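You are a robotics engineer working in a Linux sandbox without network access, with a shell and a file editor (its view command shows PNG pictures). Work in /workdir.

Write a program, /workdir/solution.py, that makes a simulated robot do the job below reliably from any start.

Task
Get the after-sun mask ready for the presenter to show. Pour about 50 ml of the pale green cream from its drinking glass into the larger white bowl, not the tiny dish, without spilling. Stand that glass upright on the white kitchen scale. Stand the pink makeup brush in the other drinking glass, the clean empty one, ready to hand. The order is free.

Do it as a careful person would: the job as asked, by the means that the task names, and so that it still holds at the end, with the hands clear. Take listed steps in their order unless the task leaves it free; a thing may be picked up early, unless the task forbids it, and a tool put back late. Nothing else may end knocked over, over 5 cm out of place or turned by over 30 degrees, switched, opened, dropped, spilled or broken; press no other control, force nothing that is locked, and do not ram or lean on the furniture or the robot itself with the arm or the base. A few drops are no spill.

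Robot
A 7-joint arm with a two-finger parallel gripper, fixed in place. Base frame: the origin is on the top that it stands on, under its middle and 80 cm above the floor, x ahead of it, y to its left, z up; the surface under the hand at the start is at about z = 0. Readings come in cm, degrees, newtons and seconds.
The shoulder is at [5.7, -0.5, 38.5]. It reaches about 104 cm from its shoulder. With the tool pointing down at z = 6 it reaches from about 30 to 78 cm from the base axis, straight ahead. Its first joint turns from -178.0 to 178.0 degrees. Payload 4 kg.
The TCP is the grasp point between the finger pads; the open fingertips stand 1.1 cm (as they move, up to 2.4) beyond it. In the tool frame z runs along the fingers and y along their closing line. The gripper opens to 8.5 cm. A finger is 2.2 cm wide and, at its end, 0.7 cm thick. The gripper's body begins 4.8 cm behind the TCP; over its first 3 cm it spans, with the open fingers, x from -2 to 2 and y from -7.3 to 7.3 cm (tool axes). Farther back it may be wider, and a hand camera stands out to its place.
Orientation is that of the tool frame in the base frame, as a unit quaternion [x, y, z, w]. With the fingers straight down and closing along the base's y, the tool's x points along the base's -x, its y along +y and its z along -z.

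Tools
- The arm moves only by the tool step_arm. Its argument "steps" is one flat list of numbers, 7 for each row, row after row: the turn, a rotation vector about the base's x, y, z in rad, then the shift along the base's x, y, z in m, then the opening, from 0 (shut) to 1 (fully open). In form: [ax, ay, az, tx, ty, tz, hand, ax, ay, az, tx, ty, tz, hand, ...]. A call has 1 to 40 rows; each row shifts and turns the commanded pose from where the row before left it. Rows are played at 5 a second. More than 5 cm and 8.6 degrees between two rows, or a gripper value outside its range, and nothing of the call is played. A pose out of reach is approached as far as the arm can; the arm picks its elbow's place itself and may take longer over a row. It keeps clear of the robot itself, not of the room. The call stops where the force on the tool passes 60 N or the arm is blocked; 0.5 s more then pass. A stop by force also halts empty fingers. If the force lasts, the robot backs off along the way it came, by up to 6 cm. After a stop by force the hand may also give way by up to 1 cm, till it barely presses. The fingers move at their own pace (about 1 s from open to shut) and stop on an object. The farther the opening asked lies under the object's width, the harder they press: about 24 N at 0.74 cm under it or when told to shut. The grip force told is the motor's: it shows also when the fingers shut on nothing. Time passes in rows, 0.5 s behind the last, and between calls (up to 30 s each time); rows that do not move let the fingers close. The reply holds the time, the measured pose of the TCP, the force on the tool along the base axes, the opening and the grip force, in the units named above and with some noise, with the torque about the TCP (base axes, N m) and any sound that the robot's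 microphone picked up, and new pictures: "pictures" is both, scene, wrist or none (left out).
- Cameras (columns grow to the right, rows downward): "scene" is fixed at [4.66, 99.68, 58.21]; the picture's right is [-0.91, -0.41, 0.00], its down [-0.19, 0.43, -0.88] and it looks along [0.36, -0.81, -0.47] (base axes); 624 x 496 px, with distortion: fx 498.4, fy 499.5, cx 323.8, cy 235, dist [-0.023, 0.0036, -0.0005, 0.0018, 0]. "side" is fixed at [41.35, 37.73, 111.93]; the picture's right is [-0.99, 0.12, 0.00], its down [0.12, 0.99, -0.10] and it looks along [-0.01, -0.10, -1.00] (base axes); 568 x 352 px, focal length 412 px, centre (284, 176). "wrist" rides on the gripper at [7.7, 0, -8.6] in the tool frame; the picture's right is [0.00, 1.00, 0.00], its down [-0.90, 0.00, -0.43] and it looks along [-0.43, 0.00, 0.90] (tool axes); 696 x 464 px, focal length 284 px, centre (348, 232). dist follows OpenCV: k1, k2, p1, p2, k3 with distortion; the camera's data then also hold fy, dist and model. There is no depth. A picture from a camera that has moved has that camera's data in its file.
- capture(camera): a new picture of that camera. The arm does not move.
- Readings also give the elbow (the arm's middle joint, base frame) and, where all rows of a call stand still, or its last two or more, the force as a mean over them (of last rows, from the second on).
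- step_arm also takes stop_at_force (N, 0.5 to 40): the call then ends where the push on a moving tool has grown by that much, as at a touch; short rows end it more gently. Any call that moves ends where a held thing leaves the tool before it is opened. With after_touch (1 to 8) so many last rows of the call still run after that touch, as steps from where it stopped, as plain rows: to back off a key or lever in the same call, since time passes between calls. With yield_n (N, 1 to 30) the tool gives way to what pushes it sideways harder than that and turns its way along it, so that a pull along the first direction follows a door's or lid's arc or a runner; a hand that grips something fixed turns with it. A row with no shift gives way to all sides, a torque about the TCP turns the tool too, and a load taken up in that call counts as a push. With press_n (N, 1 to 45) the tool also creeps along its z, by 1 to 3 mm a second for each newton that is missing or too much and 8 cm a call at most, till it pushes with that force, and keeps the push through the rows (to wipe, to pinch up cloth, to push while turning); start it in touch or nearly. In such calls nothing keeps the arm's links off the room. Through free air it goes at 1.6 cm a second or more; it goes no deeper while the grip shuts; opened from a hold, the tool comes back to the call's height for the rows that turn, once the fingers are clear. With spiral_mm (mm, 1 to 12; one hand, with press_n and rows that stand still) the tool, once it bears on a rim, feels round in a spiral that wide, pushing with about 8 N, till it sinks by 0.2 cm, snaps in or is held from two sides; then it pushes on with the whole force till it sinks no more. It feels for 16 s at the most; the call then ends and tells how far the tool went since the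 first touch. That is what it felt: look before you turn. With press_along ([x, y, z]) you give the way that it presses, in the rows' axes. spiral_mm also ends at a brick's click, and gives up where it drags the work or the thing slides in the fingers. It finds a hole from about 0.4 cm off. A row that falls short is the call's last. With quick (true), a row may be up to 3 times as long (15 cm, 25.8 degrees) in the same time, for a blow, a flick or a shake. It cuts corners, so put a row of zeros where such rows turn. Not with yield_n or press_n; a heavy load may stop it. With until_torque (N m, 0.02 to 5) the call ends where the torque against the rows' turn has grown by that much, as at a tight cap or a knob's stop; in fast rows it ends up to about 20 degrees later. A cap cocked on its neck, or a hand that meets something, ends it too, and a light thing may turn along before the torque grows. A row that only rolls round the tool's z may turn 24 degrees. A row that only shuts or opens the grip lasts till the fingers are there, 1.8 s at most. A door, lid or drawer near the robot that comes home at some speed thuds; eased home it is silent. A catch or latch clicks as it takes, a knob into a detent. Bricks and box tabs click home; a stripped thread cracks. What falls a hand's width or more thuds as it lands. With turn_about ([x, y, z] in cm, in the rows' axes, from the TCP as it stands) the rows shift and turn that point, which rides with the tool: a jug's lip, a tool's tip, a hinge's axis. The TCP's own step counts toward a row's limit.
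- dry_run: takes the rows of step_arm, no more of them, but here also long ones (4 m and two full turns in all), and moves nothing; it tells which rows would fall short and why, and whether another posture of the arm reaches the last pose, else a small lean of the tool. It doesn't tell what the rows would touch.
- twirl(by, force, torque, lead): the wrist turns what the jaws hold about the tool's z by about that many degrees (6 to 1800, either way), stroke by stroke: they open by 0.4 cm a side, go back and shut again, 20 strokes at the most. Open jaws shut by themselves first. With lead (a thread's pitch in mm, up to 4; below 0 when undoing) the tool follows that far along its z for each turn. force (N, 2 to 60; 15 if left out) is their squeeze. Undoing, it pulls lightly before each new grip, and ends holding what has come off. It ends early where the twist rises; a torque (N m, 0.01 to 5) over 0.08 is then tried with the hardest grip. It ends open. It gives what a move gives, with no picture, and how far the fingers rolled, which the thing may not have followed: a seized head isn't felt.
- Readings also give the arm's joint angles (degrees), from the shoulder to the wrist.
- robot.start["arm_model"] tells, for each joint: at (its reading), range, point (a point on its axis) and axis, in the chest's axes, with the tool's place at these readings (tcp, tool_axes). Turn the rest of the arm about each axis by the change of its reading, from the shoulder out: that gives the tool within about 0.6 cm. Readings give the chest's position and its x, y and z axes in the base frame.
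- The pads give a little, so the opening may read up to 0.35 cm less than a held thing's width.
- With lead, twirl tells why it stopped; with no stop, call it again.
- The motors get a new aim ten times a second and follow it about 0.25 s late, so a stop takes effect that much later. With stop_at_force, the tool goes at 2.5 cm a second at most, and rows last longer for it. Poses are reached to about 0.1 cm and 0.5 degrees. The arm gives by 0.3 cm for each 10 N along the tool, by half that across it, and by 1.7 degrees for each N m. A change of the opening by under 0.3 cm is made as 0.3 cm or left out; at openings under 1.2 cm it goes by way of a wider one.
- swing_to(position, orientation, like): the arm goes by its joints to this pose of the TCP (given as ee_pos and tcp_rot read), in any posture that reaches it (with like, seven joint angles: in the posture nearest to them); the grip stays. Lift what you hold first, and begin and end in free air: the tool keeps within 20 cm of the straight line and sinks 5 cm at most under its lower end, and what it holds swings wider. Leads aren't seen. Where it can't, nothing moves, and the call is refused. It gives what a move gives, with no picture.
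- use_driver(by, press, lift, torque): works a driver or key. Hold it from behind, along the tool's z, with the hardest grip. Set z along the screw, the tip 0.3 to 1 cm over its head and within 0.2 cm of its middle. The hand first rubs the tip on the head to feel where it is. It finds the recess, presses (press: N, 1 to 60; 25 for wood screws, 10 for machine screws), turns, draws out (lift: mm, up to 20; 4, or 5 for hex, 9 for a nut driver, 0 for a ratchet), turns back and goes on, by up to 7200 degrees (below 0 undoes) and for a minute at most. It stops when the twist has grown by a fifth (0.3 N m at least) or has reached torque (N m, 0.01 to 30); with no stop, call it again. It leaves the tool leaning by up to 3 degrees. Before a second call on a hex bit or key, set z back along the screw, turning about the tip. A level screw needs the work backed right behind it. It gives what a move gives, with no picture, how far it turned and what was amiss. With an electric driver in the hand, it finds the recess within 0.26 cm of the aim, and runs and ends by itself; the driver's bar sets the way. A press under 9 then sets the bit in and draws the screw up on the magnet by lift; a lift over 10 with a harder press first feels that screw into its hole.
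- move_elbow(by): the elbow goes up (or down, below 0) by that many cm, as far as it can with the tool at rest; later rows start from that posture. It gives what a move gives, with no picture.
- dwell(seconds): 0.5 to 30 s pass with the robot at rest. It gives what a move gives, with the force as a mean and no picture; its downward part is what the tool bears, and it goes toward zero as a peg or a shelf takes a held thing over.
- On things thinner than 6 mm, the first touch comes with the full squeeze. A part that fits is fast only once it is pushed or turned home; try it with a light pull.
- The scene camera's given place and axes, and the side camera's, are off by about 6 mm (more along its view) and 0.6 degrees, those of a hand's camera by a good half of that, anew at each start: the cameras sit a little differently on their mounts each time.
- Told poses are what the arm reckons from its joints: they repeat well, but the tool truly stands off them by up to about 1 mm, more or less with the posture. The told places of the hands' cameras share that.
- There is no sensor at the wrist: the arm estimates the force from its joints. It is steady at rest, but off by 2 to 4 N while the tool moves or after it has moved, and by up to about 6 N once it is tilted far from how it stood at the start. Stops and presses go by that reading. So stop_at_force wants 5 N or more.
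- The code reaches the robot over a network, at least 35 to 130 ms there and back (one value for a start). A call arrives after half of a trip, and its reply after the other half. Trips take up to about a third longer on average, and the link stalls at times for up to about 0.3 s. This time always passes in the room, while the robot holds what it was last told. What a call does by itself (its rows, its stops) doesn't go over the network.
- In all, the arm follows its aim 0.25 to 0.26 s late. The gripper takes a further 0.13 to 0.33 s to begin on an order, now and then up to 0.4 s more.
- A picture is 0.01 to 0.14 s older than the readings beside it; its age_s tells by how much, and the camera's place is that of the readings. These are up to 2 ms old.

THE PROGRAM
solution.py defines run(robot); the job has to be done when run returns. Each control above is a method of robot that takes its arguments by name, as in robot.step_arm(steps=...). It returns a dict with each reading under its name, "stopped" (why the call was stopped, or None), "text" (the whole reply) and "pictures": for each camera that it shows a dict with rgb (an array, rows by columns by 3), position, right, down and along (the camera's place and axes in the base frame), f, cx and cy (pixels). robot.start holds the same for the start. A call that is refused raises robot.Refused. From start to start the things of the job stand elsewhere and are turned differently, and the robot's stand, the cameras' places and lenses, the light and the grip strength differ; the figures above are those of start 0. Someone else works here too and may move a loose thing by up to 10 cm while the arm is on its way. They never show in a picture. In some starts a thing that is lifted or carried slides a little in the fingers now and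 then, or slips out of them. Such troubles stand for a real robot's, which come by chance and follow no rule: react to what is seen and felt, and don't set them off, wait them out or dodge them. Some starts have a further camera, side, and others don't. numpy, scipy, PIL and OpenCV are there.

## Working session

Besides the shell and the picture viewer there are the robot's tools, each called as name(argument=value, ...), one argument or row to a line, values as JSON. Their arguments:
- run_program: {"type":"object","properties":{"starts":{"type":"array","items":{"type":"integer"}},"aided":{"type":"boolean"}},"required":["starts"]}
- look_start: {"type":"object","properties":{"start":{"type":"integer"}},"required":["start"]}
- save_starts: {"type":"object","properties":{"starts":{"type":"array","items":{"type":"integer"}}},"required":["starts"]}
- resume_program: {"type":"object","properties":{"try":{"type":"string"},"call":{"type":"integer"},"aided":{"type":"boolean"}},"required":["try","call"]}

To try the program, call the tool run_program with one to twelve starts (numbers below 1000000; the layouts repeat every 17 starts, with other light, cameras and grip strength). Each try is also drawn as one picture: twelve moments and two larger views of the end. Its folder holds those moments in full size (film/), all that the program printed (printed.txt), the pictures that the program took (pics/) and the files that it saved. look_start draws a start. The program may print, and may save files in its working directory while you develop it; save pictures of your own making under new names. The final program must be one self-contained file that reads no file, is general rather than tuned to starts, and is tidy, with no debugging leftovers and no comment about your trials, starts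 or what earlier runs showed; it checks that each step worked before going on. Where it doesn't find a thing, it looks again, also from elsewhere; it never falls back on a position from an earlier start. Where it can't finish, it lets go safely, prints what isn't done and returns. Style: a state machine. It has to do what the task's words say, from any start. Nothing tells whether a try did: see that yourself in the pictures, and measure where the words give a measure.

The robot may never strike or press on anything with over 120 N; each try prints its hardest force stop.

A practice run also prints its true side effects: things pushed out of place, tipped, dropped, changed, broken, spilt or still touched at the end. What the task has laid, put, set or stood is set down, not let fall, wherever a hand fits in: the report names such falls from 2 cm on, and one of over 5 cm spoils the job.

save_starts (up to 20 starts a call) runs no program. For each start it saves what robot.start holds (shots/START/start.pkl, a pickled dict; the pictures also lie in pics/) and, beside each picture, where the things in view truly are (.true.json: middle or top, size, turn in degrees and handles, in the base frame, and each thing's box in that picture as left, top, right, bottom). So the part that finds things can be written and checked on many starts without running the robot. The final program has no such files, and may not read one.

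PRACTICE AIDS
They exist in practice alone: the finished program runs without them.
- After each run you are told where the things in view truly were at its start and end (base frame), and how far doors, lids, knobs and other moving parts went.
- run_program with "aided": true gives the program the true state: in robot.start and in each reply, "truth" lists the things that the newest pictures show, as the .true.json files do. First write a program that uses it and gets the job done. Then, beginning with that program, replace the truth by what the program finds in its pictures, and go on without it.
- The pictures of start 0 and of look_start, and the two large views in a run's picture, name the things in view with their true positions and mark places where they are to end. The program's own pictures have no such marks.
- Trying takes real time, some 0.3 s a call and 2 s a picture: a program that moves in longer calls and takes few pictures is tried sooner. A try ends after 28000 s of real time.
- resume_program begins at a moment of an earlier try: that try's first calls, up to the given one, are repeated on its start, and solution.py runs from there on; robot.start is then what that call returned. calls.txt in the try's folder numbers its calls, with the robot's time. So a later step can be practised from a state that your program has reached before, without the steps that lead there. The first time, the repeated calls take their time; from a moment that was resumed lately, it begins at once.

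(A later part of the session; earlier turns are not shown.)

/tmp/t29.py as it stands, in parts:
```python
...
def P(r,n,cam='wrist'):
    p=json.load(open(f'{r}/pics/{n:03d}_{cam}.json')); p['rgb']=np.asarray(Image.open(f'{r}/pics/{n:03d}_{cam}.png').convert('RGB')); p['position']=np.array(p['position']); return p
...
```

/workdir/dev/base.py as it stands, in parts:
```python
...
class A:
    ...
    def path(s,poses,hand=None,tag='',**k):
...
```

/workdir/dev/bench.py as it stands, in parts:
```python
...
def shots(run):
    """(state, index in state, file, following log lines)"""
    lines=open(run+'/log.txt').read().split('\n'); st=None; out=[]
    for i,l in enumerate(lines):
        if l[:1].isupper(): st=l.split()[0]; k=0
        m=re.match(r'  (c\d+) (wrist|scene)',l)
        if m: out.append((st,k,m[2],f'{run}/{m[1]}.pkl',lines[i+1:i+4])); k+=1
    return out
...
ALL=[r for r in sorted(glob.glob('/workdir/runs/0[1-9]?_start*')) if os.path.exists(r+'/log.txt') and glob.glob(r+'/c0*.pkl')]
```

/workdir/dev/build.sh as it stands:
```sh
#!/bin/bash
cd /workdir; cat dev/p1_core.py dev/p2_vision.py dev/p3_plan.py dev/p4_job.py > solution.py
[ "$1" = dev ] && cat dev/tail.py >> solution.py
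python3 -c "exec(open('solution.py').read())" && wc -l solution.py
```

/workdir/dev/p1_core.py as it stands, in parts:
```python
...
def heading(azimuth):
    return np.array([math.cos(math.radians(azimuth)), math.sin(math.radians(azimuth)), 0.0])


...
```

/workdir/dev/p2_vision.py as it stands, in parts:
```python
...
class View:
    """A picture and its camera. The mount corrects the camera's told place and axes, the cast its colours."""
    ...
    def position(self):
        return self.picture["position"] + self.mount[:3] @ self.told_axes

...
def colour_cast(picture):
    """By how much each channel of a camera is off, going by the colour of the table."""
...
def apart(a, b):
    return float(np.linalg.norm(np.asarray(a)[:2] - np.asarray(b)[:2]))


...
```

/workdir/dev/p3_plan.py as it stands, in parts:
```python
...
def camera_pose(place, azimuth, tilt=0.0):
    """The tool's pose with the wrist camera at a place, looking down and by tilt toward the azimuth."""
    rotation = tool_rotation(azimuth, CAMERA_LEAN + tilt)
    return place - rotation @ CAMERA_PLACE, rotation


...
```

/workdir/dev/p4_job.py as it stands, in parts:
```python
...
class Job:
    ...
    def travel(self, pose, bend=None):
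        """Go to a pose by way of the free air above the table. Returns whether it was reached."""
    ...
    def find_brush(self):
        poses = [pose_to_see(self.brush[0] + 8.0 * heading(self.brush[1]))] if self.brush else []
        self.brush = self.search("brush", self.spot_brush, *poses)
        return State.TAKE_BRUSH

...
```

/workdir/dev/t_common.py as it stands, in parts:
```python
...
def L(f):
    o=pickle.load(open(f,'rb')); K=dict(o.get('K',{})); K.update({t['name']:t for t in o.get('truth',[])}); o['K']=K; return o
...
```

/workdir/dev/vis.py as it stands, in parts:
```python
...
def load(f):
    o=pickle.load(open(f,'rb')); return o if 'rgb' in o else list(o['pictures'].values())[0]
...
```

```bash
cd /workdir && cat dev/p3_plan.py; cat /tmp/t1.py; cat /tmp/t29.py; cat dev/bench.py; cat /tmp/t28.py
```

```text
# ---------------------------------------------------------------- planning

GLASS_LEAN = 65.0       # the fingers' lean from straight down while they hold the glass upright
GRIP_BELOW_RIM = 3.25
APPROACH = 8.0          # the last stretch to a grasp, along the fingers
CARRY_RIM_HEIGHT = GLASS_HEIGHT + 11.5
LIP_ANGLE = 70.0        # where the cream leaves the rim: this far round from the side away from the hand
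LIP_HEIGHT = 10.5
STEEPEST_TILT = 128.0
BRUSH_GRIP = 10.8       # from the handle's end to the middle of the ferrule
BRUSH_OPENING = 3.5
BRUSH_REST_LEAN = 28.0
CAMERA_PLACE, CAMERA_LEAN = np.array([7.7, 0.0, -8.6]), 25.5

# Spheres (x, y, z, radius) in the tool frame that cover the hand behind the fingers, and its camera.
HAND_SPHERES = np.array([
    [0, 5.2, -6.5, 2.1], [0, -5.2, -6.5, 2.1], [0, 4.5, -9, 2.1], [0, -4.5, -9, 2.1], [0, 0, -7, 2.1],
    [0, 0, -11, 4.1], [0, 0, -15, 4.2], [-4.2, 0, -11, 2.0], [-4.2, 0, -13, 2.0],
    [7.9, 0, -9.8, 2.3], [5.5, 0, -12, 1.8], [5.5, 3, -19, 2.4], [5.5, -3, -19, 2.4],
    [0, 0, -20, 4.3], [0, 0, -25, 4.5], [0, 0, -31, 5.8]], float)
PLATE_MIDDLE, PLATE_HALF_SIZE, PLATE_TOP = np.array([1.5, 3.8]), np.array([10.8, 17.5]), 10.0
ROBOT_POSTS = [(6.0, 0.0, 5.5, 44.0), (-5.0, 16.5, 4.5, 150.0)]


def finger_spheres(width):
    y, reach = width / 2, 1.1 + 1.3 * (1 - (width / FULL_OPENING) ** 2)
    return np.array([[x, side * (y + out), reach - back, radius] for side in (-1, 1) for x in (-0.6, 0.6)
                     for out, back, radius in ((0.4, 0.5, 0.5), (0.6, 2.2, 0.7), (1.1, 4.2, 1.1))])


def clearance(poses, spheres, posts):
    """The least gap between the tool's spheres and the robot's stand or upright posts (x, y, radius, top)."""
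    points = np.concatenate([position + spheres[:, :3] @ rotation.T for position, rotation in poses])
    posts = np.vstack([ROBOT_POSTS, *posts])
    aside = np.linalg.norm(points[:, None, :2] - posts[None, :, :2], axis=2) - posts[:, 2]
    off_plate = np.abs(points[:, :2] - PLATE_MIDDLE) - PLATE_HALF_SIZE
    aside = np.column_stack([aside, np.linalg.norm(np.maximum(off_plate, 0), axis=1)])
    above = points[:, 2:] - np.append(posts[:, 3], PLATE_TOP)
    gaps = np.hypot(np.maximum(aside, 0), np.maximum(above, 0)) + np.minimum(np.maximum(aside, above), 0)
    return float((gaps.min(axis=1) - np.tile(spheres[:, 3], len(poses))).min())


class Room:
    """What stands about: posts for the things of the job, and less certain ones for other tall things."""

    def __init__(self, posts, clutter):
        self.posts, self.clutter = posts, clutter

    def crowding(self, poses, spheres):
        """A cost that grows as the tool comes close to things; infinite where it is sure to touch one."""
        sure, unsure = (clearance(poses, spheres, posts) for posts in (self.posts, self.clutter))
        if sure < 0.3:
            return math.inf
        return max(0.0, 3.5 - sure) ** 2 / 6.0 + np.clip(2.5 - unsure, 0.0, 4.0) / 6.0


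def strain(poses, bend):
    """How near the poses bring the arm to the ends of its span and of its wrist joints: 0 is at ease."""
    worst = 0.0
    for pose in poses:
        joints, _, slack = posture(pose, bend)
        margins = (JOINT_LIMITS - np.abs(joints))[4:]
        worst = max(worst, (7.0 - slack) / 6.0, ((28.0 - margins) / 25.0).max())
    return worst


def choose(options):
    """The best plan of the options (crowding, strain, bother, plan)."""
    cost, plan = min((crowding + (effort ** 2 if effort < 1.3 else math.inf) + bother, plan)
                     for crowding, effort, bother, plan in options)
    if cost == math.inf:
        raise Trouble("there is no room for the hand")
    return plan


def camera_pose(place, azimuth, tilt=0.0):
    """The tool's pose with the wrist camera at a place, looking down and by tilt toward the azimuth."""
    rotation = tool_rotation(azimuth, CAMERA_LEAN + tilt)
    return place - rotation @ CAMERA_PLACE, rotation


def pose_to_see(place):
    """A pose within easy reach from which a place on the table shows in the middle of the picture."""
    tilt = np.clip(apart(place, SHOULDER) - 52.0, -25.0, 30.0)
    back = 38.0 * math.tan(math.radians(tilt)) * heading(bearing(place))
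    return camera_pose(at_height(place, 40.0) - back, bearing(place), tilt)


class HeldGlass:
    """The glass in the tool frame: the middle of its rim, and its axis from foot to rim."""

    WIDTHS = 6.9, 8.2

    def __init__(self, rim, axis):
        self.rim, self.axis = np.asarray(rim, float), unit(np.asarray(axis, float))
        ahead = unit(np.cross([0.0, -1.0, 0.0], self.axis))
        self.frame = np.column_stack([ahead, np.cross(self.axis, ahead), self.axis])

    @classmethod
    def as_planned(cls):
        axis = tool_rotation(0.0, GLASS_LEAN).T @ UP
        return cls(axis * GRIP_BELOW_RIM, axis)

    def is_firm(self):
        """Whether it sits well enough in the fingers to be poured from."""
        ahead, _, above = self.rim @ self.frame
        return above > 1.2 and abs(ahead) < 2.0 and angle_between(self.axis, self.as_planned().axis) < 20.0

    def spheres(self):
        ring = np.array([heading(angle) for angle in range(0, 360, 30)]) @ self.frame.T
        points = [self.rim - depth * self.axis + radius * ring for depth, radius in
                  ((0.0, GLASS_RADIUS), (GLASS_HEIGHT / 2, 3.7), (GLASS_HEIGHT, GLASS_FOOT_RADIUS))]
        return np.column_stack([np.concatenate(points), np.full(36, 0.1)])

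    def pose(self, rim, rotation):
        rotation = rotation @ self.frame.T
        return rim - rotation @ self.rim, rotation

    def upright(self, place, rim_height, azimuth):
        """The tool's pose with the glass upright over a place and the hand pointing along the azimuth."""
        return self.pose(at_height(place, rim_height), turn(UP, azimuth))

    def pouring(self, bowl, azimuth, side, tilt):
        """The tool's pose with the glass tipped to one side and its lip over the middle of the bowl."""
        way = heading(azimuth + side * LIP_ANGLE)
        tipping = turn(np.cross(UP, way), tilt)
        height = max(LIP_HEIGHT, LIP_HEIGHT + GLASS_HEIGHT * math.cos(math.radians(tilt)))
        lip = at_height(bowl, height) - 0.5 * way
        return self.pose(lip - tipping @ way * GLASS_RADIUS, tipping @ turn(UP, azimuth))


def plan_glass_grasp(place, base, room):
    """The azimuth from which to take, or leave, a glass that stands at a place on a base that high."""
    hint = 40 if base > 0 else 80
    glass, spheres, options = HeldGlass.as_planned(), np.vstack([HAND_SPHERES, finger_spheres(FULL_OPENING)]), []
    for swing in range(-130, 131, 10):
        azimuth = bearing(place) + swing
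        grasp = glass.upright(place, base + GLASS_HEIGHT, azimuth)
        poses = [grasp, backed(grasp, APPROACH / 2), backed(grasp, APPROACH),
                 shifted(backed(grasp, APPROACH), 14 * UP), shifted(grasp, 10 * UP)]
        options.append((room.crowding(poses, spheres), strain(poses, -1),
                        abs(swing - hint) / 300.0, azimuth))
    return choose(options)


def plan_pour(glass, bowl, room):
    """The hand's azimuth and the side to tip to."""
    spheres, options = np.vstack([HAND_SPHERES, glass.spheres()]), []
    for swing in range(-120, 121, 10):
        azimuth = bearing(bowl) + swing
        for side in (-1, 1):
            poses = [glass.pouring(bowl, azimuth, side, tilt) for tilt in np.linspace(0, STEEPEST_TILT, 9)]
            options.append((room.crowding(poses, spheres), strain(poses, -1),
                            abs(swing - 70) / 300.0, (azimuth, side)))
    return choose(options)


def carry_path(glass, start, start_azimuth, end, end_azimuth):
    """Poses that keep the glass upright on an arc round the arm's axis."""
    reach = [np.linalg.norm(np.asarray(point)[:2] - SHOULDER[:2]) for point in (start, end)]
    first = bearing(start)
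    sweep = wrapped(bearing(end) - first)
    swings = wrapped(start_azimuth - first), wrapped(end_azimuth - bearing(end))
    poses = []
    for share in np.linspace(0, 1, 7):
        direction = first + share * sweep
        place = SHOULDER + heading(direction) * np.interp(share, [0, 1], reach)
        poses.append(glass.upright(place, CARRY_RIM_HEIGHT, direction + np.interp(share, [0, 1], swings)))
    return poses


class HeldBrush:
    """The brush in the tool frame: the end of its handle, and its axis from there to the bristles."""

    WIDTHS = 0.7, 2.6

    def __init__(self, tip, axis):
        self.tip, self.axis = np.asarray(tip, float), unit(np.asarray(axis, float))
        ahead = unit(np.cross([0.0, -1.0, 0.0], self.axis))
        self.frame = np.column_stack([ahead, np.cross(self.axis, ahead), self.axis])

    def standing(self, tip, azimuth, lean):
        """The tool's pose with the handle's end at tip and the brush leaning along the azimuth."""
        rotation = turn(UP, azimuth) @ turn(np.array([0.0, 1.0, 0.0]), lean) @ self.frame.T
        return tip - rotation @ self.tip, rotation

    def insertion(self, tumbler, azimuth):
        """Poses over the tumbler, in its mouth and at rest on its floor."""
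        return [self.standing(at_height(tumbler, height) - back * heading(azimuth), azimuth, BRUSH_REST_LEAN)
                for height, back in ((GLASS_HEIGHT + 3.0, 0.0), (GLASS_HEIGHT - 1.5, 0.0),
                                     (GLASS_FLOOR + 0.3, 1.9))]


def brush_grasp(tip, azimuth, lean):
    """The tool's pose on the ferrule of a lying brush, with the camera on the bristles' side."""
    rotation = tool_rotation(azimuth, -lean)
    height = 0.35 + 2.4 * math.cos(math.radians(lean)) + 1.1 * abs(math.sin(math.radians(lean)))
    ferrule = at_height(tip, BRUSH_AXIS_HEIGHT) + BRUSH_GRIP * heading(azimuth)
    return ferrule + rotation[:, 2] * (height - BRUSH_AXIS_HEIGHT) / rotation[2, 2], rotation


def plan_brush_grasp(tip, azimuth, room):
    """The lean with which to take a lying brush."""
    options = []
    for lean in range(-20, 21, 5):
        grasp = brush_grasp(tip, azimuth, lean)
        poses = [grasp, shifted(grasp, 4 * UP), shifted(grasp, 12 * UP)]
        slack = min(posture(pose, 1)[2] for pose in poses)
        options.append((room.crowding(poses, HAND_SPHERES), max(0.0, (7.0 - slack) / 6.0),
                        ((lean - 10) / 35.0) ** 2, lean))
    return choose(options)


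def plan_brush_rest(brush, tumbler, room):
    """The azimuth along which to stand the brush in the tumbler."""
    options = []
    for swing in range(-90, 91, 10):
        azimuth = bearing(tumbler) + swing
        poses = brush.insertion(tumbler, azimuth)
        poses.append(backed(poses[-1], APPROACH))
        head = np.append(brush.tip + (BRUSH_LENGTH - 2.5) * brush.axis, 3.0)
        options.append((room.crowding(poses, np.vstack([HAND_SPHERES, head])), strain(poses, -1),
                        abs(swing - 20) / 300.0, azimuth))
    return choose(options)
exec(open('/workdir/dev/bench.py').read())
for r in ALL[int(sys.argv[1])::2]:
    b=bright(r); S=shots(r); line=[]
    for target in (100,b,172):
        errs=[];sc=[]
        for st,k,cam,f,nx in S:
            if st=='FIND_BRUSH' or (st=='TAKE_BRUSH' and k<3):
                o,v=VV(f,target/b)
                if not any(t['name']=='makeup brush' for t in o.get('truth',[])): continue
                c=C(o,'makeup brush'); s,br=find_brush(v,c,12); sc.append(s)
                e=br[0]+heading(br[1])*BRUSH_LENGTH/2-c
                errs.append([e@heading(br[1]),e@heading(br[1]+90),(br[1]-o['K']['makeup brush']['yaw']+90)%180-90])
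        line.append(f"{np.abs(errs).max(axis=0) if errs else None} {min(sc):.2f}")
    print(r[-11:],int(b),*line,sep=' | ',flush=True)
exec(open('/workdir/dev/t_common.py').read())
import json
from PIL import Image
def P(r,n,cam='wrist'):
    p=json.load(open(f'{r}/pics/{n:03d}_{cam}.json')); p['rgb']=np.asarray(Image.open(f'{r}/pics/{n:03d}_{cam}.png').convert('RGB')); p['position']=np.array(p['position']); return p
if __name__=='__main__':
    r='/workdir/runs/019_start2031'; cast=colour_cast(P(r,0)); ims=[]
    for n in (96,101,103,105,112,117,123,128):
        v=View(P(r,n),cast=cast); s,b=find_brush(v,v.position,40); s2,b2=find_brush(v,np.array([42,35.5,0]),6)
        print(n,v.position,f'{s:.2f}',b,f'{s2:.2f}',b2)
    ims=[P(r,n)['rgb'][60:420,148:548] for n in (105,112,117)]
    Image.fromarray(np.hstack(ims)).save('/tmp/a.png')
exec(open('/workdir/dev/t_common.py').read())
import re
def shots(run):
    """(state, index in state, file, following log lines)"""
    lines=open(run+'/log.txt').read().split('\n'); st=None; out=[]
    for i,l in enumerate(lines):
        if l[:1].isupper(): st=l.split()[0]; k=0
        m=re.match(r'  (c\d+) (wrist|scene)',l)
        if m: out.append((st,k,m[2],f'{run}/{m[1]}.pkl',lines[i+1:i+4])); k+=1
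    return out
_cast={}
def cast_of(run,cam):
    if (run,cam) not in _cast:
        f=next(s[3] for s in shots(run) if s[2]==cam and (s[1]>=1 or cam=='scene')); _cast[run,cam]=colour_cast(L(f)['pictures'][cam])
    return _cast[run,cam]
def bright(run,cam='wrist'):
    a=np.concatenate([np.asarray(L(s[3])['pictures'][cam]['rgb'])[::8,::8].ravel() for s in shots(run)[:12] if s[2]==cam]); return a.mean()
def VV(f,gain=1.0,cam='wrist'):
    o=L(f); p=dict(o['pictures'][cam]); p['rgb']=np.clip(np.asarray(p['rgb'],np.float32)*gain,0,255).astype(np.uint8)
    return o,View(p,o['mount'] if cam=='wrist' else np.zeros(6),cast_of(os.path.dirname(f),cam))
ALL=[r for r in sorted(glob.glob('/workdir/runs/0[1-9]?_start*')) if os.path.exists(r+'/log.txt') and glob.glob(r+'/c0*.pkl')]
from PIL import Image, ImageDraw
import glob,sys
rs=sorted(glob.glob(f'/workdir/runs/{sys.argv[1]}_start*'))
W=Image.new('RGB',(4*480,((len(rs)+3)//4)*330))
for i,r in enumerate(rs):
    im=Image.open(r+'/film.png').convert('RGB').crop((660,600,1260,1000)).resize((480,320),Image.LANCZOS)
    im=Image.open(sorted(glob.glob(r+'/pics/*_wrist.png'))[-1]).convert('RGB').crop((120,0,696,384)).resize((480,320),Image.LANCZOS)
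    ImageDraw.Draw(im).text((4,4),r[-4:],fill='yellow'); W.paste(im,(i%4*480,i//4*330))
W.save('/tmp/a.png')
W=Image.new('RGB',(4*400,((len(rs)+3)//4)*318))
for i,r in enumerate(rs):
    im=Image.open(r+'/film.png').convert('RGB').crop((68,600,572,1000)).resize((400,318),Image.LANCZOS)
    ImageDraw.Draw(im).text((4,4),r[-4:],fill='yellow'); W.paste(im,(i%4*400,i//4*318))
W.save('/tmp/b.png')
```

```bash
cd /workdir && python3 /tmp/t28.py 019 && cp /tmp/a.png /tmp/a19.png && cp /tmp/b.png /tmp/b19.png && python3 /tmp/t29.py; cat dev/t_common.py
```

```text
96 [44.9  38.49 40.42] 0.81 (array([45.6 , 49.96,  1.55]), 291.0) 0.63 (array([45.92, 50.09,  1.55]), 287.0)
101 [53.21 30.82 32.02] 0.85 (array([46.4 , 49.85,  1.55]), 290.0) 0.05 (array([30.09, 21.42,  1.55]), 51.0)
103 [52.74 30.84 18.02] 0.89 (array([46.47, 49.91,  1.55]), 288.0) 0.00 (array([34.7 , 41.75,  1.55]), 280.0)
105 [52.42 30.84 13.6 ] 0.95 (array([51.92, 39.49,  1.55]), 202.0) 0.95 (array([51.94, 39.52,  1.55]), 202.0)
112 [44.8  38.48 40.43] 0.78 (array([50.98, 40.43,  1.55]), 205.0) 0.78 (array([50.98, 40.41,  1.55]), 205.0)
117 [34.49 32.25 33.41] 0.27 (array([52.21, 40.  ,  1.55]), 204.0) 0.27 (array([52.11, 40.21,  1.55]), 206.0)
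123 [43.6  36.32 40.1 ] 0.74 (array([51.07, 40.46,  1.55]), 205.0) 0.74 (array([51.07, 40.48,  1.55]), 205.0)
128 [34.66 32.27 33.32] 0.27 (array([52.1 , 40.21,  1.55]), 206.0) 0.27 (array([52.04, 40.17,  1.55]), 206.0)
import pickle,glob,time,os,sys
for f in ('p1_core','p2_vision','p3_plan'): exec(open(f'/workdir/dev/{f}.py').read())
G='glass of mask cream'
def L(f):
    o=pickle.load(open(f,'rb')); K=dict(o.get('K',{})); K.update({t['name']:t for t in o.get('truth',[])}); o['K']=K; return o
def C(o,n): t=o['K'][n]; return np.array(t.get('centre',t.get('top')),float)
def apose(o): return np.array(o['arm']['ee_pos'],float),Rotation.from_quat(o['arm']['tcp_rot']).as_matrix()
RUNS=sorted(glob.glob('/workdir/runs/00[67]_start*'))
np.set_printoptions(precision=2,suppress=True,linewidth=200)
def calibrated(r,verbose=False):
    eye=Eye(None); views=[]
    for k in range(3):
        v=View(L(f'{r}/s{k}.pkl')['pictures']['wrist'],eye.mount); views.append(v)
        for m in find_rims(v,np.array([52,35,0]),0,45): eye.note(v,m,eye.rims,1.6)
    eye.adjust(); g=next(x for x in eye.rims if x.has_cream()); out=[]
    for n in ('hover00','pre00_8','pre00_4.5','hover0','pre0'):
        if not os.path.exists(f'{r}/{n}.pkl'): continue
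        o=L(f'{r}/{n}.pkl'); v=View(o['pictures']['wrist'],eye.mount); rs=find_rims(v,g.middle,0,12)
        if rs: g=eye.note(v,rs[0],[g],1.1); eye.adjust()
        e=g.middle-C(o,G); y=apose(o)[1][:,1]; out.append(f'{n}:{len(rs)} {e@y:.2f},{e@np.cross(y,UP):.2f}')
    if verbose: print(r[-8:],len(eye.rims),out,eye.mount)
    return eye,views
MOUNTS=pickle.load(open('/workdir/dev/mounts.pkl','rb'))
def V(f): o=L(f); return o,View(o['pictures']['wrist'],MOUNTS[os.path.dirname(f)])
```

View /tmp/b19.png

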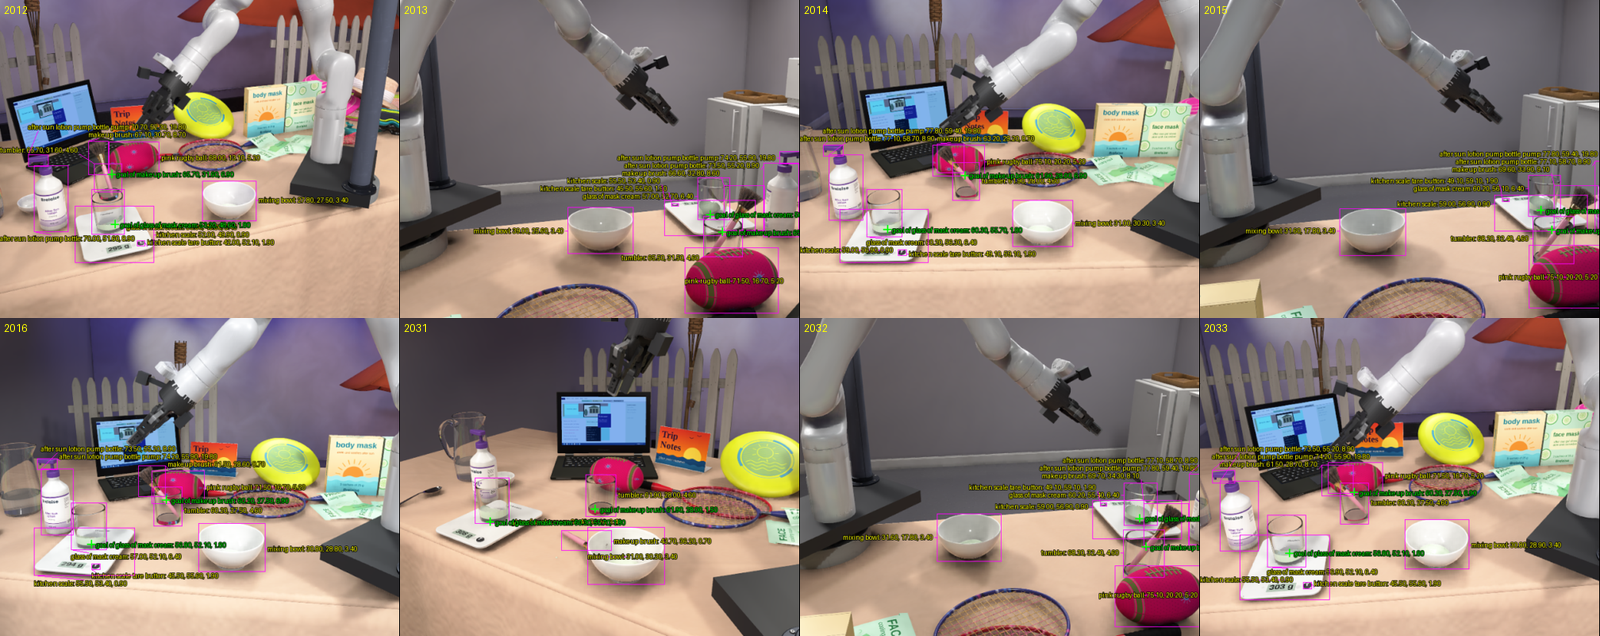

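View /tmp/a.png

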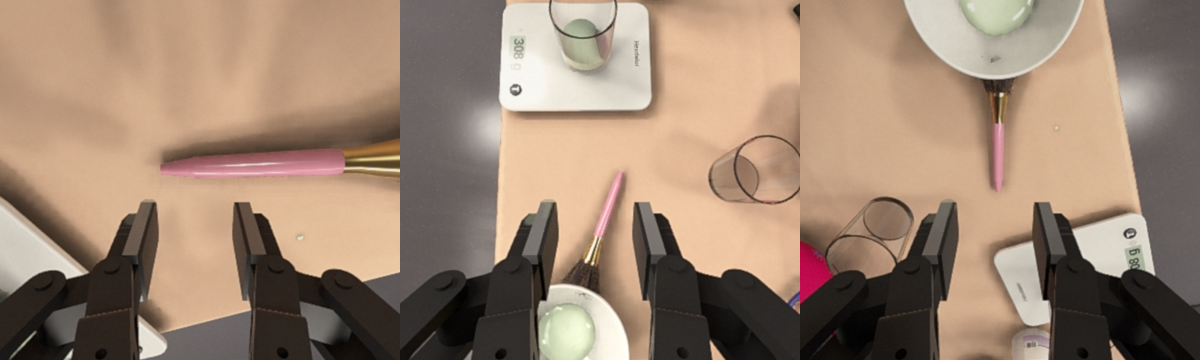

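```bash
cd /workdir; cat /tmp/t27.py; cat dev/tail.py; timeout 500 python3 /tmp/t27.py 2>&1 | tail -30
```

```text
exec(open('/workdir/solution.py').read())
import json,glob,sys,collections
rng=np.random.default_rng(int(sys.argv[1])); fails=collections.Counter(); tot=collections.Counter(); ex=[]
for st in range(500+int(sys.argv[1]),517,2):
    K={}
    for f in glob.glob(f'/workdir/shots/{st}/pics/*.true.json'):
        t=json.load(open(f)); K.update({x['name']:x for x in (t if isinstance(t,list) else t['things'])})
    try: P={n:np.array(K[m].get('centre',K[m].get('top')),float) for n,m in dict(g='glass of mask cream',b='mixing bowl',s='kitchen scale pan',r='makeup brush',t='tumbler').items()}
    except KeyError as e: print(st,e); continue
    sc=Scale(P['s']+1.8*heading(135),135)
    R=dict(g=4,b=7.5,t=4)
    def free(p,r,skip):
        loc=np.abs([(p-sc.middle)@heading(135),(p-sc.middle)@heading(225)])-SCALE_HALF_SIZE
        plate=np.abs(p[:2]-PLATE_MIDDLE)-PLATE_HALF_SIZE
        return all(apart(p,P[n])>r+R[n]+1.5 for n in R if n not in skip) and np.linalg.norm(np.maximum(loc,0))>r+1.5 and np.linalg.norm(np.maximum(plate,0))>r
    post=lambda p,n,base=0:(p[0],p[1],R[n],base+(6.8 if n=='b' else 9.2))
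    for what in 'rgbt':
        n=0
        while n<12:
            p=P[what]+rng.uniform(4,10)*heading(rng.uniform(0,360)); az=rng.uniform(0,360)
            if what=='r':
                if not all(free(p+a*heading(az),r,'g') for a,r in ((-8,.5),(-4,.7),(0,1),(4,1.5),(7,2))): continue
            elif not free(p,R[what],what+('g' if what!='g' else '')): continue
            n+=1; tot[what]+=1
            try:
                if what=='r': plan_brush_grasp(p-8.65*heading(az),az,Room([post(P['b'],'b'),post(P['t'],'t'),post(P['s'],'g',1.8)],[]))
                if what=='g': plan_glass_grasp(p,0.0,Room([post(P['b'],'b'),post(P['t'],'t')],[]))
                if what=='b': plan_pour(HeldGlass.as_planned(),p,Room([post(p,'b'),post(P['t'],'t')],[]))
                if what=='t': plan_brush_rest(HeldBrush([-10.2,0,3.5],[0.98,0,-0.17]),p,Room([post(P['b'],'b'),post(P['s'],'g',1.8)],[]))
            except Trouble: fails[what]+=1; ex.append((st,what,p[:2].round().tolist(),round(az)))
print(dict(tot),dict(fails),ex[:12])


# ---- dev tail
import pickle, time as _time
FAKE = False
def run(robot):
    L = open('log.txt', 'w'); K = {}
    def log(*a): print(*a, file=L, flush=True)
    np.set_printoptions(precision=2, suppress=True, linewidth=200)
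    class Proxy:
        start, Refused, n = robot.start, robot.Refused, 0
        def __getattr__(self, name):
            def call(**kw):
                t0 = _time.time()
                try: o = getattr(robot, name)(**kw)
                except robot.Refused as e:
                    log('  REFUSED', name, str(e)[:300]); raise
                Proxy.n += 1
                K.update({t['name']: t for t in o.get('truth', [])})
                if name == 'dry_run': log('  dry', o['text'][:200].replace('\n', ' '))
                elif name == 'capture':
                    o2 = dict(o); o2['arm'] = {k: v for k, v in job.arm.reply.items() if k not in ('pictures', 'truth')}; o2['K'] = dict(K); o2['mount'] = job.eye.mount.copy()
                    pickle.dump(o2, open(f'c{Proxy.n:03d}.pkl', 'wb')); log(f'  c{Proxy.n:03d}', kw['camera'])
                elif o.get('stopped') or name == 'swing_to':
                    log(f'  {Proxy.n}', name, o['time'], o['ee_pos'], 'F', o['contact_force'], 'q', np.round(o['joint angles']).astype(int).tolist(), (o['stopped'] or '')[:90], f'{_time.time()-t0:.1f}s')
                return o
            return call
    job = Job(Proxy())
    def C(n): return np.array(K[n].get('centre', K[n].get('top')), float)
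    def wrap(name, after=None):
        f = getattr(job, name)
        def g(*a, **k):
            if after is None: log(name.upper(), 't', job.arm.reply['time'], 'call', Proxy.n, 'w', job.arm.width)
            try: r = f(*a, **k)
            except Trouble as e:
                log('  TROUBLE', name, e); raise
            if after: log('  ' + name, after(*a, r=r))
            return r
        setattr(job, name, g)
    for s in State:
        if s is not State.END: wrap(s.name.lower())
    def grip(r):
        p, R = job.arm.pose; h = job.held; G = 'glass of mask cream'
        t = f"rim {h.rim} tilt {angle_between(R @ h.axis, UP):.1f} w {job.arm.width}"
        return t + (f" true {K[G]['tilt']} err {p + R @ (h.rim - 4.6 * h.axis) - C(G)}" if G in K else '')
    wrap('check_grip', grip)
    wrap('drain', lambda plan, tilt, r: f"plan {plan[1] - bearing(plan[0]):.0f},{plan[2]} tilt {tilt:.1f} pool {pool_radius(r, plan[0]):.2f}")
    wrap('spot_rim', lambda v, rim, *a, r: None if r is None else f"{r.middle} n{len(r.sightings)} mount {job.eye.mount}" + (f" err {min(apart(r.middle, C(n)) for n in ('glass of mask cream', 'tumbler') if n in K):.2f}" if K else ''))
    wrap('spot_weight', lambda v, r: r)
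    wrap('check_brush', lambda az, r: f"tip {job.held.tip}")
    cs = job.check_scale
    fs = globals()['find_scale']
    def fs2(view, near, reach):
        r = fs(view, near, reach)
        if 'dist' in view.picture or reach < 20: log(f'  scale {r[0]:.2f} {apart(r[1].middle, near):.1f}')
        return r
    globals()['find_scale'] = fs2
    if FAKE:
        rng = np.random.default_rng(int(abs(robot.start['ee_pos'][0] * 1000 + robot.start['joint angles'][0] * 10)))
        sv = job.survey
        def sv2():
            r = sv()
            def off(p):
                for k in range(200):
                    d = rng.uniform(4, 9) * heading(rng.uniform(0, 360))
                    others = [C(n) for n in K if apart(C(n), p) > 4 and K[n].get('size', [0, 0, 0])[-1] > 3]
                    if all(apart(p + d, q) > 13 - k / 30 for q in others): break
                log('  FAKE', p, d); return d
            job.bowl = job.bowl + off(job.bowl)
            job.tumbler = Rim(job.tumbler.middle + off(job.tumbler.middle))
            job.scale = Scale(job.scale.middle + off(job.scale.middle), job.scale.azimuth)
            return r
        job.survey = sv2
    job.run()
    log('END', job.arm.reply['time'], job.dose.weights, 'clutter', len(job.clutter))
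Traceback (most recent call last):
  File "/tmp/t27.py", line 3, in <module>
    rng=np.random.default_rng(int(sys.argv[1])); fails=collections.Counter(); tot=collections.Counter(); ex=[]
                                  ~~~~~~~~^^^
IndexError: list index out of range
```

```bash
cd /workdir && grep -l "isn't where it was" runs/01[5-9]_start*/printed.txt | while read f; do echo "$f: $(grep "isn't where" $f | sort | uniq -c | tr '\n' ';')"; done; ls runs/019_start2031; sed -n 95,135p runs/019_start2031/calls.txt | cut -c1-150
```

```text
runs/015_start506/printed.txt:       1 TAKE_BRUSH: the brush isn't where it was;
runs/015_start518/printed.txt:       1 TAKE_BRUSH: the brush isn't where it was;
runs/016_start101/printed.txt:       1 TAKE_BRUSH: the brush isn't where it was;
runs/016_start106/printed.txt:       1 TAKE_BRUSH: the brush isn't where it was;
runs/016_start506/printed.txt:       1 TAKE_BRUSH: the brush isn't where it was;
runs/017_start114/printed.txt:       1 TAKE_BRUSH: the brush isn't where it was;
runs/017_start115/printed.txt:       1 TAKE_BRUSH: the brush isn't where it was;
runs/018_start2005/printed.txt:       1 TAKE_BRUSH: the brush isn't where it was;
runs/018_start2007/printed.txt:       1 TAKE_BRUSH: the brush isn't where it was;
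runs/018_start2010/printed.txt:       1 TAKE_BRUSH: the brush isn't where it was;
runs/019_start2013/printed.txt:       1 TAKE_BRUSH: the brush isn't where it was;
runs/019_start2031/printed.txt:      14 TAKE_BRUSH: the brush isn't where it was;
runs/019_start2032/printed.txt:       1 TAKE_BRUSH: the brush isn't where it was;
calls.txt
film
film.png
pics
printed.txt
solution.py
95 238.0 s dwell
96 239.0 s step_arm
97 241.1 s step_arm
98 249.9 s swing_to
99 249.9 s capture
100 252.3 s step_arm
101 261.1 s swing_to
102 262.1 s step_arm
103 262.1 s capture
104 263.9 s dwell
105 264.8 s step_arm
106 267.0 s step_arm
107 275.8 s swing_to
108 275.8 s capture
109 278.1 s step_arm
110 286.9 s swing_to
111 287.9 s step_arm
112 287.9 s capture
113 289.7 s dwell
114 290.6 s step_arm
115 292.9 s step_arm
116 301.7 s swing_to
117 301.8 s capture
118 304.0 s step_arm
119 312.8 s swing_to
120 313.8 s step_arm
121 313.8 s capture
122 315.6 s dwell
123 316.5 s step_arm
124 318.7 s step_arm
125 327.4 s swing_to
126 327.5 s capture
127 329.9 s step_arm
128 338.7 s swing_to
129 339.6 s step_arm
130 339.6 s capture
131 341.4 s dwell
132 342.4 s step_arm
133 344.7 s step_arm
134 353.5 s swing_to
135 353.5 s capture
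```

```bash
cd /workdir && nproc; (timeout 500 python3 /tmp/t27.py 0 & timeout 500 python3 /tmp/t27.py 1; wait) 2>&1 | tail; cat > /tmp/t30.py <<'E'
exec(open('/tmp/t29.py').read().split("if __name__")[0])
import re
# moved-brush places in the runs: before and after
for r in sorted(glob.glob('/workdir/runs/01[5-9]_start*')):
    t=open(r+'/printed.txt').read()
    if "brush isn't where" not in t: continue
    cast=colour_cast(P(r,0)); out=[]
    ns=sorted(int(os.path.basename(f)[:3]) for f in glob.glob(r+'/pics/*_wrist.png'))
    last=None
    for n in ns[-22:] if '2031' not in r else ns[20:40]:
        v=View(P(r,n),cast=cast)
        if v.position[2]<36: continue
        s,b=find_brush(v,v.position,40)
        if s>.5:
            m=b[0]+8.65*heading(b[1])
            if last is None or apart(m,last)>2: out.append(f'{n}: {m[:2].round(0)} {b[1]%360:.0f}')
            last=m
    print(r[-14:],out,flush=True)
E
timeout 550 python3 /tmp/t30.py
```

```text
2
{'r': 96, 'g': 96, 'b': 96, 't': 96} {'r': 1} [(509, 'r', [60.0, 31.0], 164)]
{'r': 108, 'g': 108, 'b': 108, 't': 108} {} []
s/015_start506 ['282: [36. 38.] 198']
s/015_start518 ['97: [49. 41.] 291', '113: [44. 39.] 198', '141: [65. 30.] 31']
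s/016_start101 ['100: [56. 26.] 160', '114: [57. 21.] 196', '142: [67. 40.] 44', '144: [68. 38.] 23']
s/016_start106 ['96: [44. 45.] 96', '113: [40. 44.] 144', '152: [69. 40.] 26', '154: [71. 37.] 5']
s/016_start506 ['96: [44. 40.] 138', '112: [44. 48.] 129', '140: [81. 45.] 40', '142: [83. 42.] 20']
s/017_start114 ['120: [50. 33.] 320', '136: [43. 38.] 319', '163: [73. 33.] 5', '165: [77. 29.] 348']
s/017_start115 ['98: [44. 39.] 137', '114: [50. 33.] 134', '142: [81. 44.] 40', '144: [83. 42.] 21']
/018_start2005 ['98: [56. 26.] 160', '115: [51. 31.] 156', '142: [66. 41.] 48', '144: [68. 38.] 28']
/018_start2007 ['90: [41. 39.] 139', '106: [36. 35.] 214', '134: [53. 30.] 65']
/018_start2010 ['98: [44. 45.] 97', '114: [49. 37.] 82', '151: [69. 41.] 46', '153: [71. 38.] 25']
/019_start2013 ['96: [51. 38.] 150', '112: [46. 41.] 152', '140: [69. 34.] 43', '142: [71. 31.] 14']
/019_start2031 ['96: [49. 42.] 291', '112: [43. 37.] 205']
/019_start2032 ['89: [40. 44.] 351', '108: [41. 38.] 298', '136: [73. 36.] 41', '138: [75. 33.] 13']
```

```bash
cd /workdir && python3 - <<'E'
import json,glob,numpy as np
for st in range(500,517):
    K={}
    for f in glob.glob(f'/workdir/shots/{st}/pics/*.true.json'):
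        t=json.load(open(f)); K.update({x['name']:x for x in (t if isinstance(t,list) else t['things'])})
    b=K.get('makeup brush'); w=K['mixing bowl']
    if b: print(st,st%17,b['centre'],b['size'],b['yaw'],b.get('tilt'),w['centre'],round(float(np.linalg.norm(np.array(b['centre'][:2])-w['centre'][:2])),1),K['tumbler']['centre'])
E
python3 - <<'E'
from PIL import Image
import glob
r='/workdir/runs/019_start2031'
print(sorted(glob.glob(r+'/film/*')))
a=Image.open(sorted(glob.glob(r+'/film/*'))[-1]).convert('RGB'); print(a.size)
b=Image.open(r+'/pics/117_wrist.png').convert('RGB').crop((248,40,448,280)).resize((500,600),Image.LANCZOS)
c=Image.open(r+'/pics/112_wrist.png').convert('RGB').crop((228,200,428,440)).resize((500,600),Image.LANCZOS)
W=Image.new('RGB',(1624,600)); W.paste(a,(0,0)); W.paste(b,(624,0)); W.paste(c,(1124,0)); W.save('/tmp/a.png')
E
```

```text
500 7 [50.5, 38.5, 1.6] [17.3, 3.1, 3.1] 150.0 0 [39.0, 25.6, 3.4] 17.3 [65.5, 31.5, 4.6]
501 8 [48.9, 41.7, 1.6] [17.3, 3.1, 3.1] -69.0 0 [31.0, 30.3, 3.4] 21.2 [61.9, 28.0, 4.6]
502 9 [39.7, 43.3, 1.6] [17.3, 3.1, 3.1] -7.0 0 [31.6, 17.7, 3.4] 26.9 [68.2, 32.4, 4.6]
503 10 [49.3, 42.9, 1.6] [17.3, 3.1, 3.1] 133.0 0 [30.8, 28.9, 3.4] 23.2 [60.2, 27.5, 4.6]
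504 11 [40.3, 48.2, 1.6] [17.3, 3.1, 3.1] -61.0 0 [25.7, 17.6, 3.4] 33.9 [55.9, 27.9, 4.6]
505 12 [49.5, 33.1, 1.6] [17.3, 3.1, 3.1] -39.0 0 [23.7, 27.5, 3.4] 26.4 [68.1, 32.5, 4.6]
506 13 [44.5, 39.5, 1.6] [17.3, 3.1, 3.1] 136.0 0 [30.0, 25.8, 3.4] 19.9 [75.2, 40.2, 4.6]
507 14 [52.8, 33.0, 1.6] [17.3, 3.1, 3.1] 126.0 0 [33.9, 33.9, 3.4] 18.9 [67.5, 39.2, 4.6]
508 15 [58.5, 33.7, 1.6] [17.3, 3.1, 3.1] 132.0 0 [37.2, 39.3, 3.4] 22.0 [75.8, 42.3, 4.6]
509 16 [55.8, 26.0, 1.6] [17.3, 3.1, 3.1] 161.0 0 [39.7, 40.8, 3.4] 21.9 [63.1, 36.9, 4.6]
510 0 [49.4, 41.4, 1.6] [17.3, 3.1, 3.1] -45.0 0 [20.4, 25.4, 3.4] 33.1 [76.6, 39.5, 4.6]
511 1 [40.9, 38.0, 1.6] [17.3, 3.1, 3.1] 141.0 0 [20.4, 24.5, 3.4] 24.5 [51.5, 27.4, 4.6]
512 2 [52.0, 45.5, 1.6] [17.3, 3.1, 3.1] -52.0 0 [34.9, 38.8, 3.4] 18.4 [64.0, 34.4, 4.6]
513 3 [63.8, 32.8, 1.6] [17.3, 3.1, 3.1] 142.0 0 [40.9, 43.0, 3.4] 25.1 [77.0, 46.6, 4.6]
514 4 [44.4, 44.6, 1.6] [17.3, 3.1, 3.1] 96.0 0 [24.1, 25.0, 3.4] 28.2 [64.8, 36.7, 4.6]
515 5 [48.9, 42.9, 1.6] [17.3, 3.1, 3.1] 116.0 0 [29.1, 35.4, 3.4] 21.2 [66.6, 36.6, 4.6]
516 6 [38.0, 35.6, 1.6] [17.3, 3.1, 3.1] 140.0 0 [27.8, 27.5, 3.4] 13.0 [65.7, 31.6, 4.6]
['/workdir/runs/019_start2031/film/00_0s.png', '/workdir/runs/019_start2031/film/01_30s.png', '/workdir/runs/019_start2031/film/02_56s.png', '/workdir/runs/019_start2031/film/03_84s.png', '/workdir/runs/019_start2031/film/04_119s.png', '/workdir/runs/019_start2031/film/05_160s.png', '/workdir/runs/019_start2031/film/06_180s.png', '/workdir/runs/019_start2031/film/07_227s.png', '/workdir/runs/019_start2031/film/08_287s.png', '/workdir/runs/019_start2031/film/09_379s.png', '/workdir/runs/019_start2031/film/10_457s.png', '/workdir/runs/019_start2031/film/11_559s.png']
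(640, 400)
```

View /tmp/a.png

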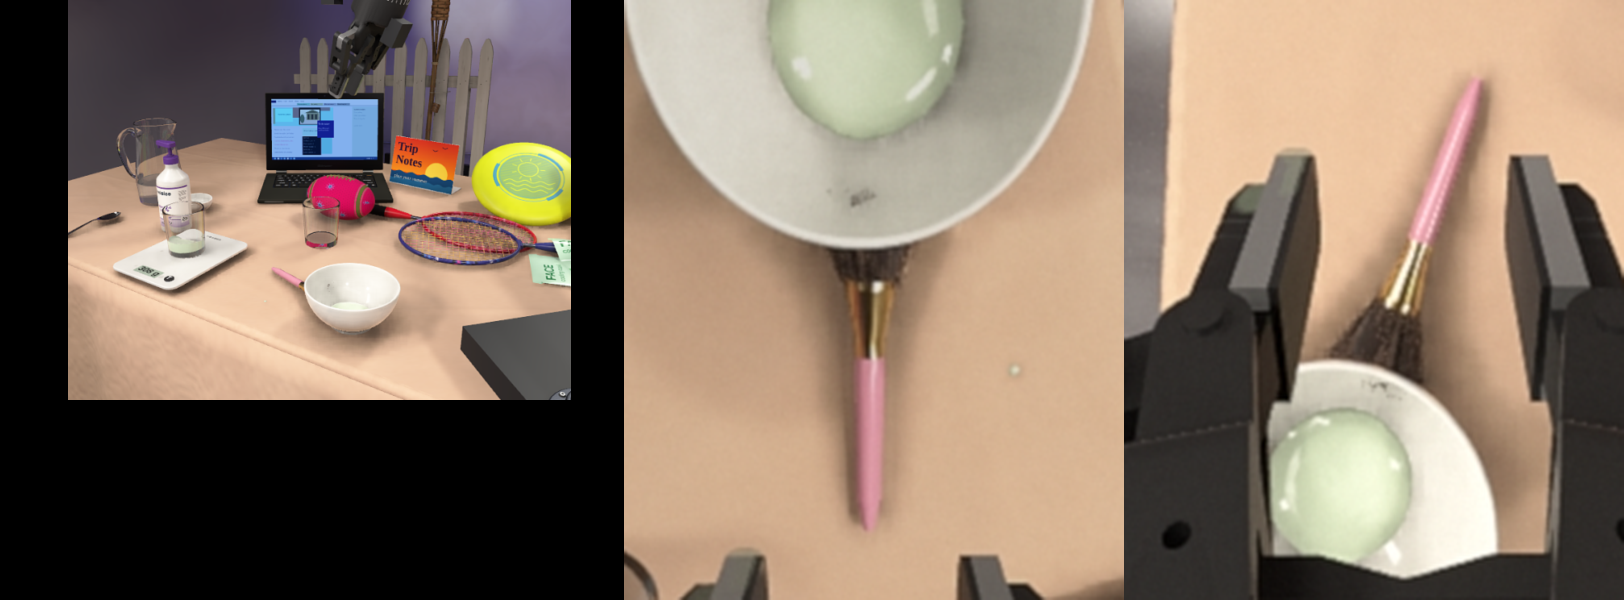

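```bash
cd /workdir && cat > /tmp/t31.py <<'E'
exec(open('/workdir/dev/bench.py').read())
for r in ALL:
    if not any(k in r for k in ('/011','/012','/013')): continue
    out=[]
    for st,k,cam,f,nx in shots(r):
        if st in('FIND_BRUSH','TAKE_BRUSH') and k==0:
            o=L(f); t=[t for t in o.get('truth',[]) if t['name']=='makeup brush']
            if t: 
                e=(t[0]['centre'],t[0]['yaw'],t[0]['tilt'])
                if e not in out: out.append(e)
    print(r[-11:],out[:4])
E
python3 /tmp/t31.py
```

```text
/011_start9 [([39.7, 43.4, 1.6], -7.0, 0)]
012_start10 [([49.3, 42.9, 1.6], 133.0, 0)]
012_start11 [([40.3, 48.2, 1.6], -61.0, 0)]
012_start12 [([49.5, 33.1, 1.6], -39.0, 0)]
012_start13 [([44.5, 39.5, 1.6], 136.0, 0)]
012_start14 [([52.8, 33.0, 1.6], 126.0, 0)]
012_start15 [([58.5, 33.7, 1.6], 132.0, 0), ([54.5, 40.8, 1.6], 130.0, 0)]
012_start16 [([55.8, 26.0, 1.6], 161.0, 0)]
012_start18 [([40.9, 38.0, 1.6], 141.0, 0)]
012_start19 [([52.0, 45.5, 1.6], -52.0, 0)]
012_start20 [([63.8, 32.8, 1.6], 142.0, 0)]
012_start21 [([44.4, 44.6, 1.6], 96.0, 0)]
012_start34 [([49.4, 41.4, 1.6], -45.0, 0)]
/013_start0 [([49.4, 41.4, 1.6], -45.0, 0), ([51.1, 36.2, 1.6], -48.0, 0), ([54.0, 33.2, 1.6], -49.0, 18), ([55.4, 31.4, 1.6], -48.0, 18)]
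/013_start1 [([40.9, 38.0, 1.6], 141.0, 0)]
/013_start2 [([52.0, 45.5, 1.6], -52.0, 0)]
/013_start3 [([63.8, 32.8, 1.6], 142.0, 0)]
/013_start5 [([48.9, 42.9, 1.6], 116.0, 0)]
/013_start6 [([38.0, 35.6, 1.6], 140.0, 0)]
```

```bash
cd /workdir && cat dev/p1_core.py dev/p2_vision.py dev/p3_plan.py dev/p4_job.py > solution.py && cat >> solution.py <<'E'


def run(robot):
    job = Job(robot) if robot.start.get('pictures') else None
    if job is None:
        robot.start['pictures'] = robot.capture(camera='wrist')['pictures']
        job = Job(robot)
    o = robot.capture(camera='wrist')
    for t in o['truth']:
        if t['name'] in ('makeup brush', 'mixing bowl'): print(t)
    for az in (115, 295):
        pose = camera_pose(np.array([42.0, 35.5, 14.0]) - 16 * heading(az), az, 48.0)
        print(job.travel(pose))
        o = robot.capture(camera='wrist')
        for t in o['truth']:
            if t['name'] in ('makeup brush', 'mixing bowl'): print(t)
        break
E
sed -n 84,99p runs/019_start2031/calls.txt
```

```text
84 212.1 s capture
85 213.9 s dwell
86 214.8 s step_arm
87 217.0 s step_arm
88 218.5 s step_arm
89 224.4 s swing_to
90 224.4 s capture
91 226.5 s step_arm
92 235.3 s swing_to
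93 236.2 s step_arm
94 236.2 s capture
95 238.0 s dwell
96 239.0 s step_arm
97 241.1 s step_arm
98 249.9 s swing_to
99 249.9 s capture
```

resume_program(
  try="019_start2031",
  call=98,
  aided=true,
)

```text
start 2031: the program ran to its end; ended at 260 s after 5 calls; force stops 0; side effects: none; picture: runs/020_start2031/film.png
truly, at the start (base frame, cm): glass of mask cream middle [48.8, 26.2, 4.6], turned -135.0 degrees; mixing bowl middle [31.0, 30.3, 3.4], turned -69.0 degrees; kitchen scale pan top [60.3, 55.7, 1.8], turned -135.0 degrees; makeup brush middle [48.9, 41.7, 1.6], turned -69.0 degrees; tumbler middle [61.9, 28.0, 4.6], turned -70.0 degrees
truly, at the end (base frame, cm): glass of mask cream middle [60.4, 56.1, 6.4], turned -160.0 degrees; mixing bowl middle [31.0, 30.3, 3.4], turned -69.0 degrees; kitchen scale pan top [60.3, 55.7, 1.8], turned -135.0 degrees; makeup brush middle [43.7, 36.2, 0.7], turned -158.0 degrees; tumbler middle [61.9, 28.0, 4.6], turned -70.0 degrees; pink rugby ball middle [75.1, 20.2, 5.2], turned -132.0 degrees; red badminton racket middle [64.6, 0.0, 1.0], turned -131.0 degrees; kitchen scale tare button middle [49.1, 59.1, 1.9], slid to -0.0 (shut 0.0, open 0.2); kitchen scale middle [59.0, 56.9, 0.9], turned -135.0 degrees; blue badminton racket middle [49.2, -9.0, 1.5], turned 65.0 degrees; face mask sachet middle [36.9, -15.4, 0.2]; touchpad middle [89.8, 20.4, 1.4], slid to -0.0 (shut 0.0, open 0.1); after sun lotion pump bottle middle [77.1, 58.7, 8.9], turned -135.0 degrees
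truly, parts that move: kitchen scale tare button slides from 0 (shut) to 2 (open) mm: -0 at the start, -0 to -0 on the way, -0 at the end; after sun lotion pump bottle pump slides from 0 (shut) to 13 (open) mm: -0 at the start, -0 to -0 on the way, -0 at the end; touchpad slides from 0 (shut) to 1 (open) mm: -0 at the start, -0 to -0 on the way, -0 at the end; ctrl key slides from 0 (shut) to 1 (open) mm: -0 at the start, -0 to -0 on the way, -0 at the end; fn key slides from 0 (shut) to 1 (open) mm: -0 at the start, -0 to -0 on the way, -0 at the end
{'name': 'mixing bowl', 'centre': [31.0, 30.3, 3.4], 'size': [15.0, 14.8, 6.8], 'yaw': -69.0, 'tilt': 0, 'foot_top_z': [0.0, 6.8]}
{'name': 'makeup brush', 'centre': [43.7, 36.2, 0.7], 'size': [17.3, 3.1, 3.1], 'yaw': -158.0, 'tilt': 143, 'foot_top_z': [-2.5, 4.0]}
True
{'name': 'mixing bowl', 'centre': [31.0, 30.3, 3.4], 'size': [15.0, 14.8, 6.8], 'yaw': -69.0, 'tilt': 0, 'foot_top_z': [0.0, 6.8]}
{'name': 'makeup brush', 'centre': [43.7, 36.2, 0.7], 'size': [17.3, 3.1, 3.1], 'yaw': -158.0, 'tilt': 143, 'foot_top_z': [-2.5, 4.0]}
```

```bash
cd /workdir && cp dev/final_v1.py solution.py; ls runs/020_start2031/pics; python3 - <<'E'
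from PIL import Image
import glob
f=sorted(glob.glob('/workdir/runs/020_start2031/pics/*_wrist.png'))[-1]
Image.open(f).convert('RGB').crop((120,100,600,340)).resize((1200,600),Image.LANCZOS).save('/tmp/a.png')
E
```

```text
125_wrist.json
125_wrist.png
126_wrist.json
126_wrist.png
130_wrist.json
130_wrist.png
```

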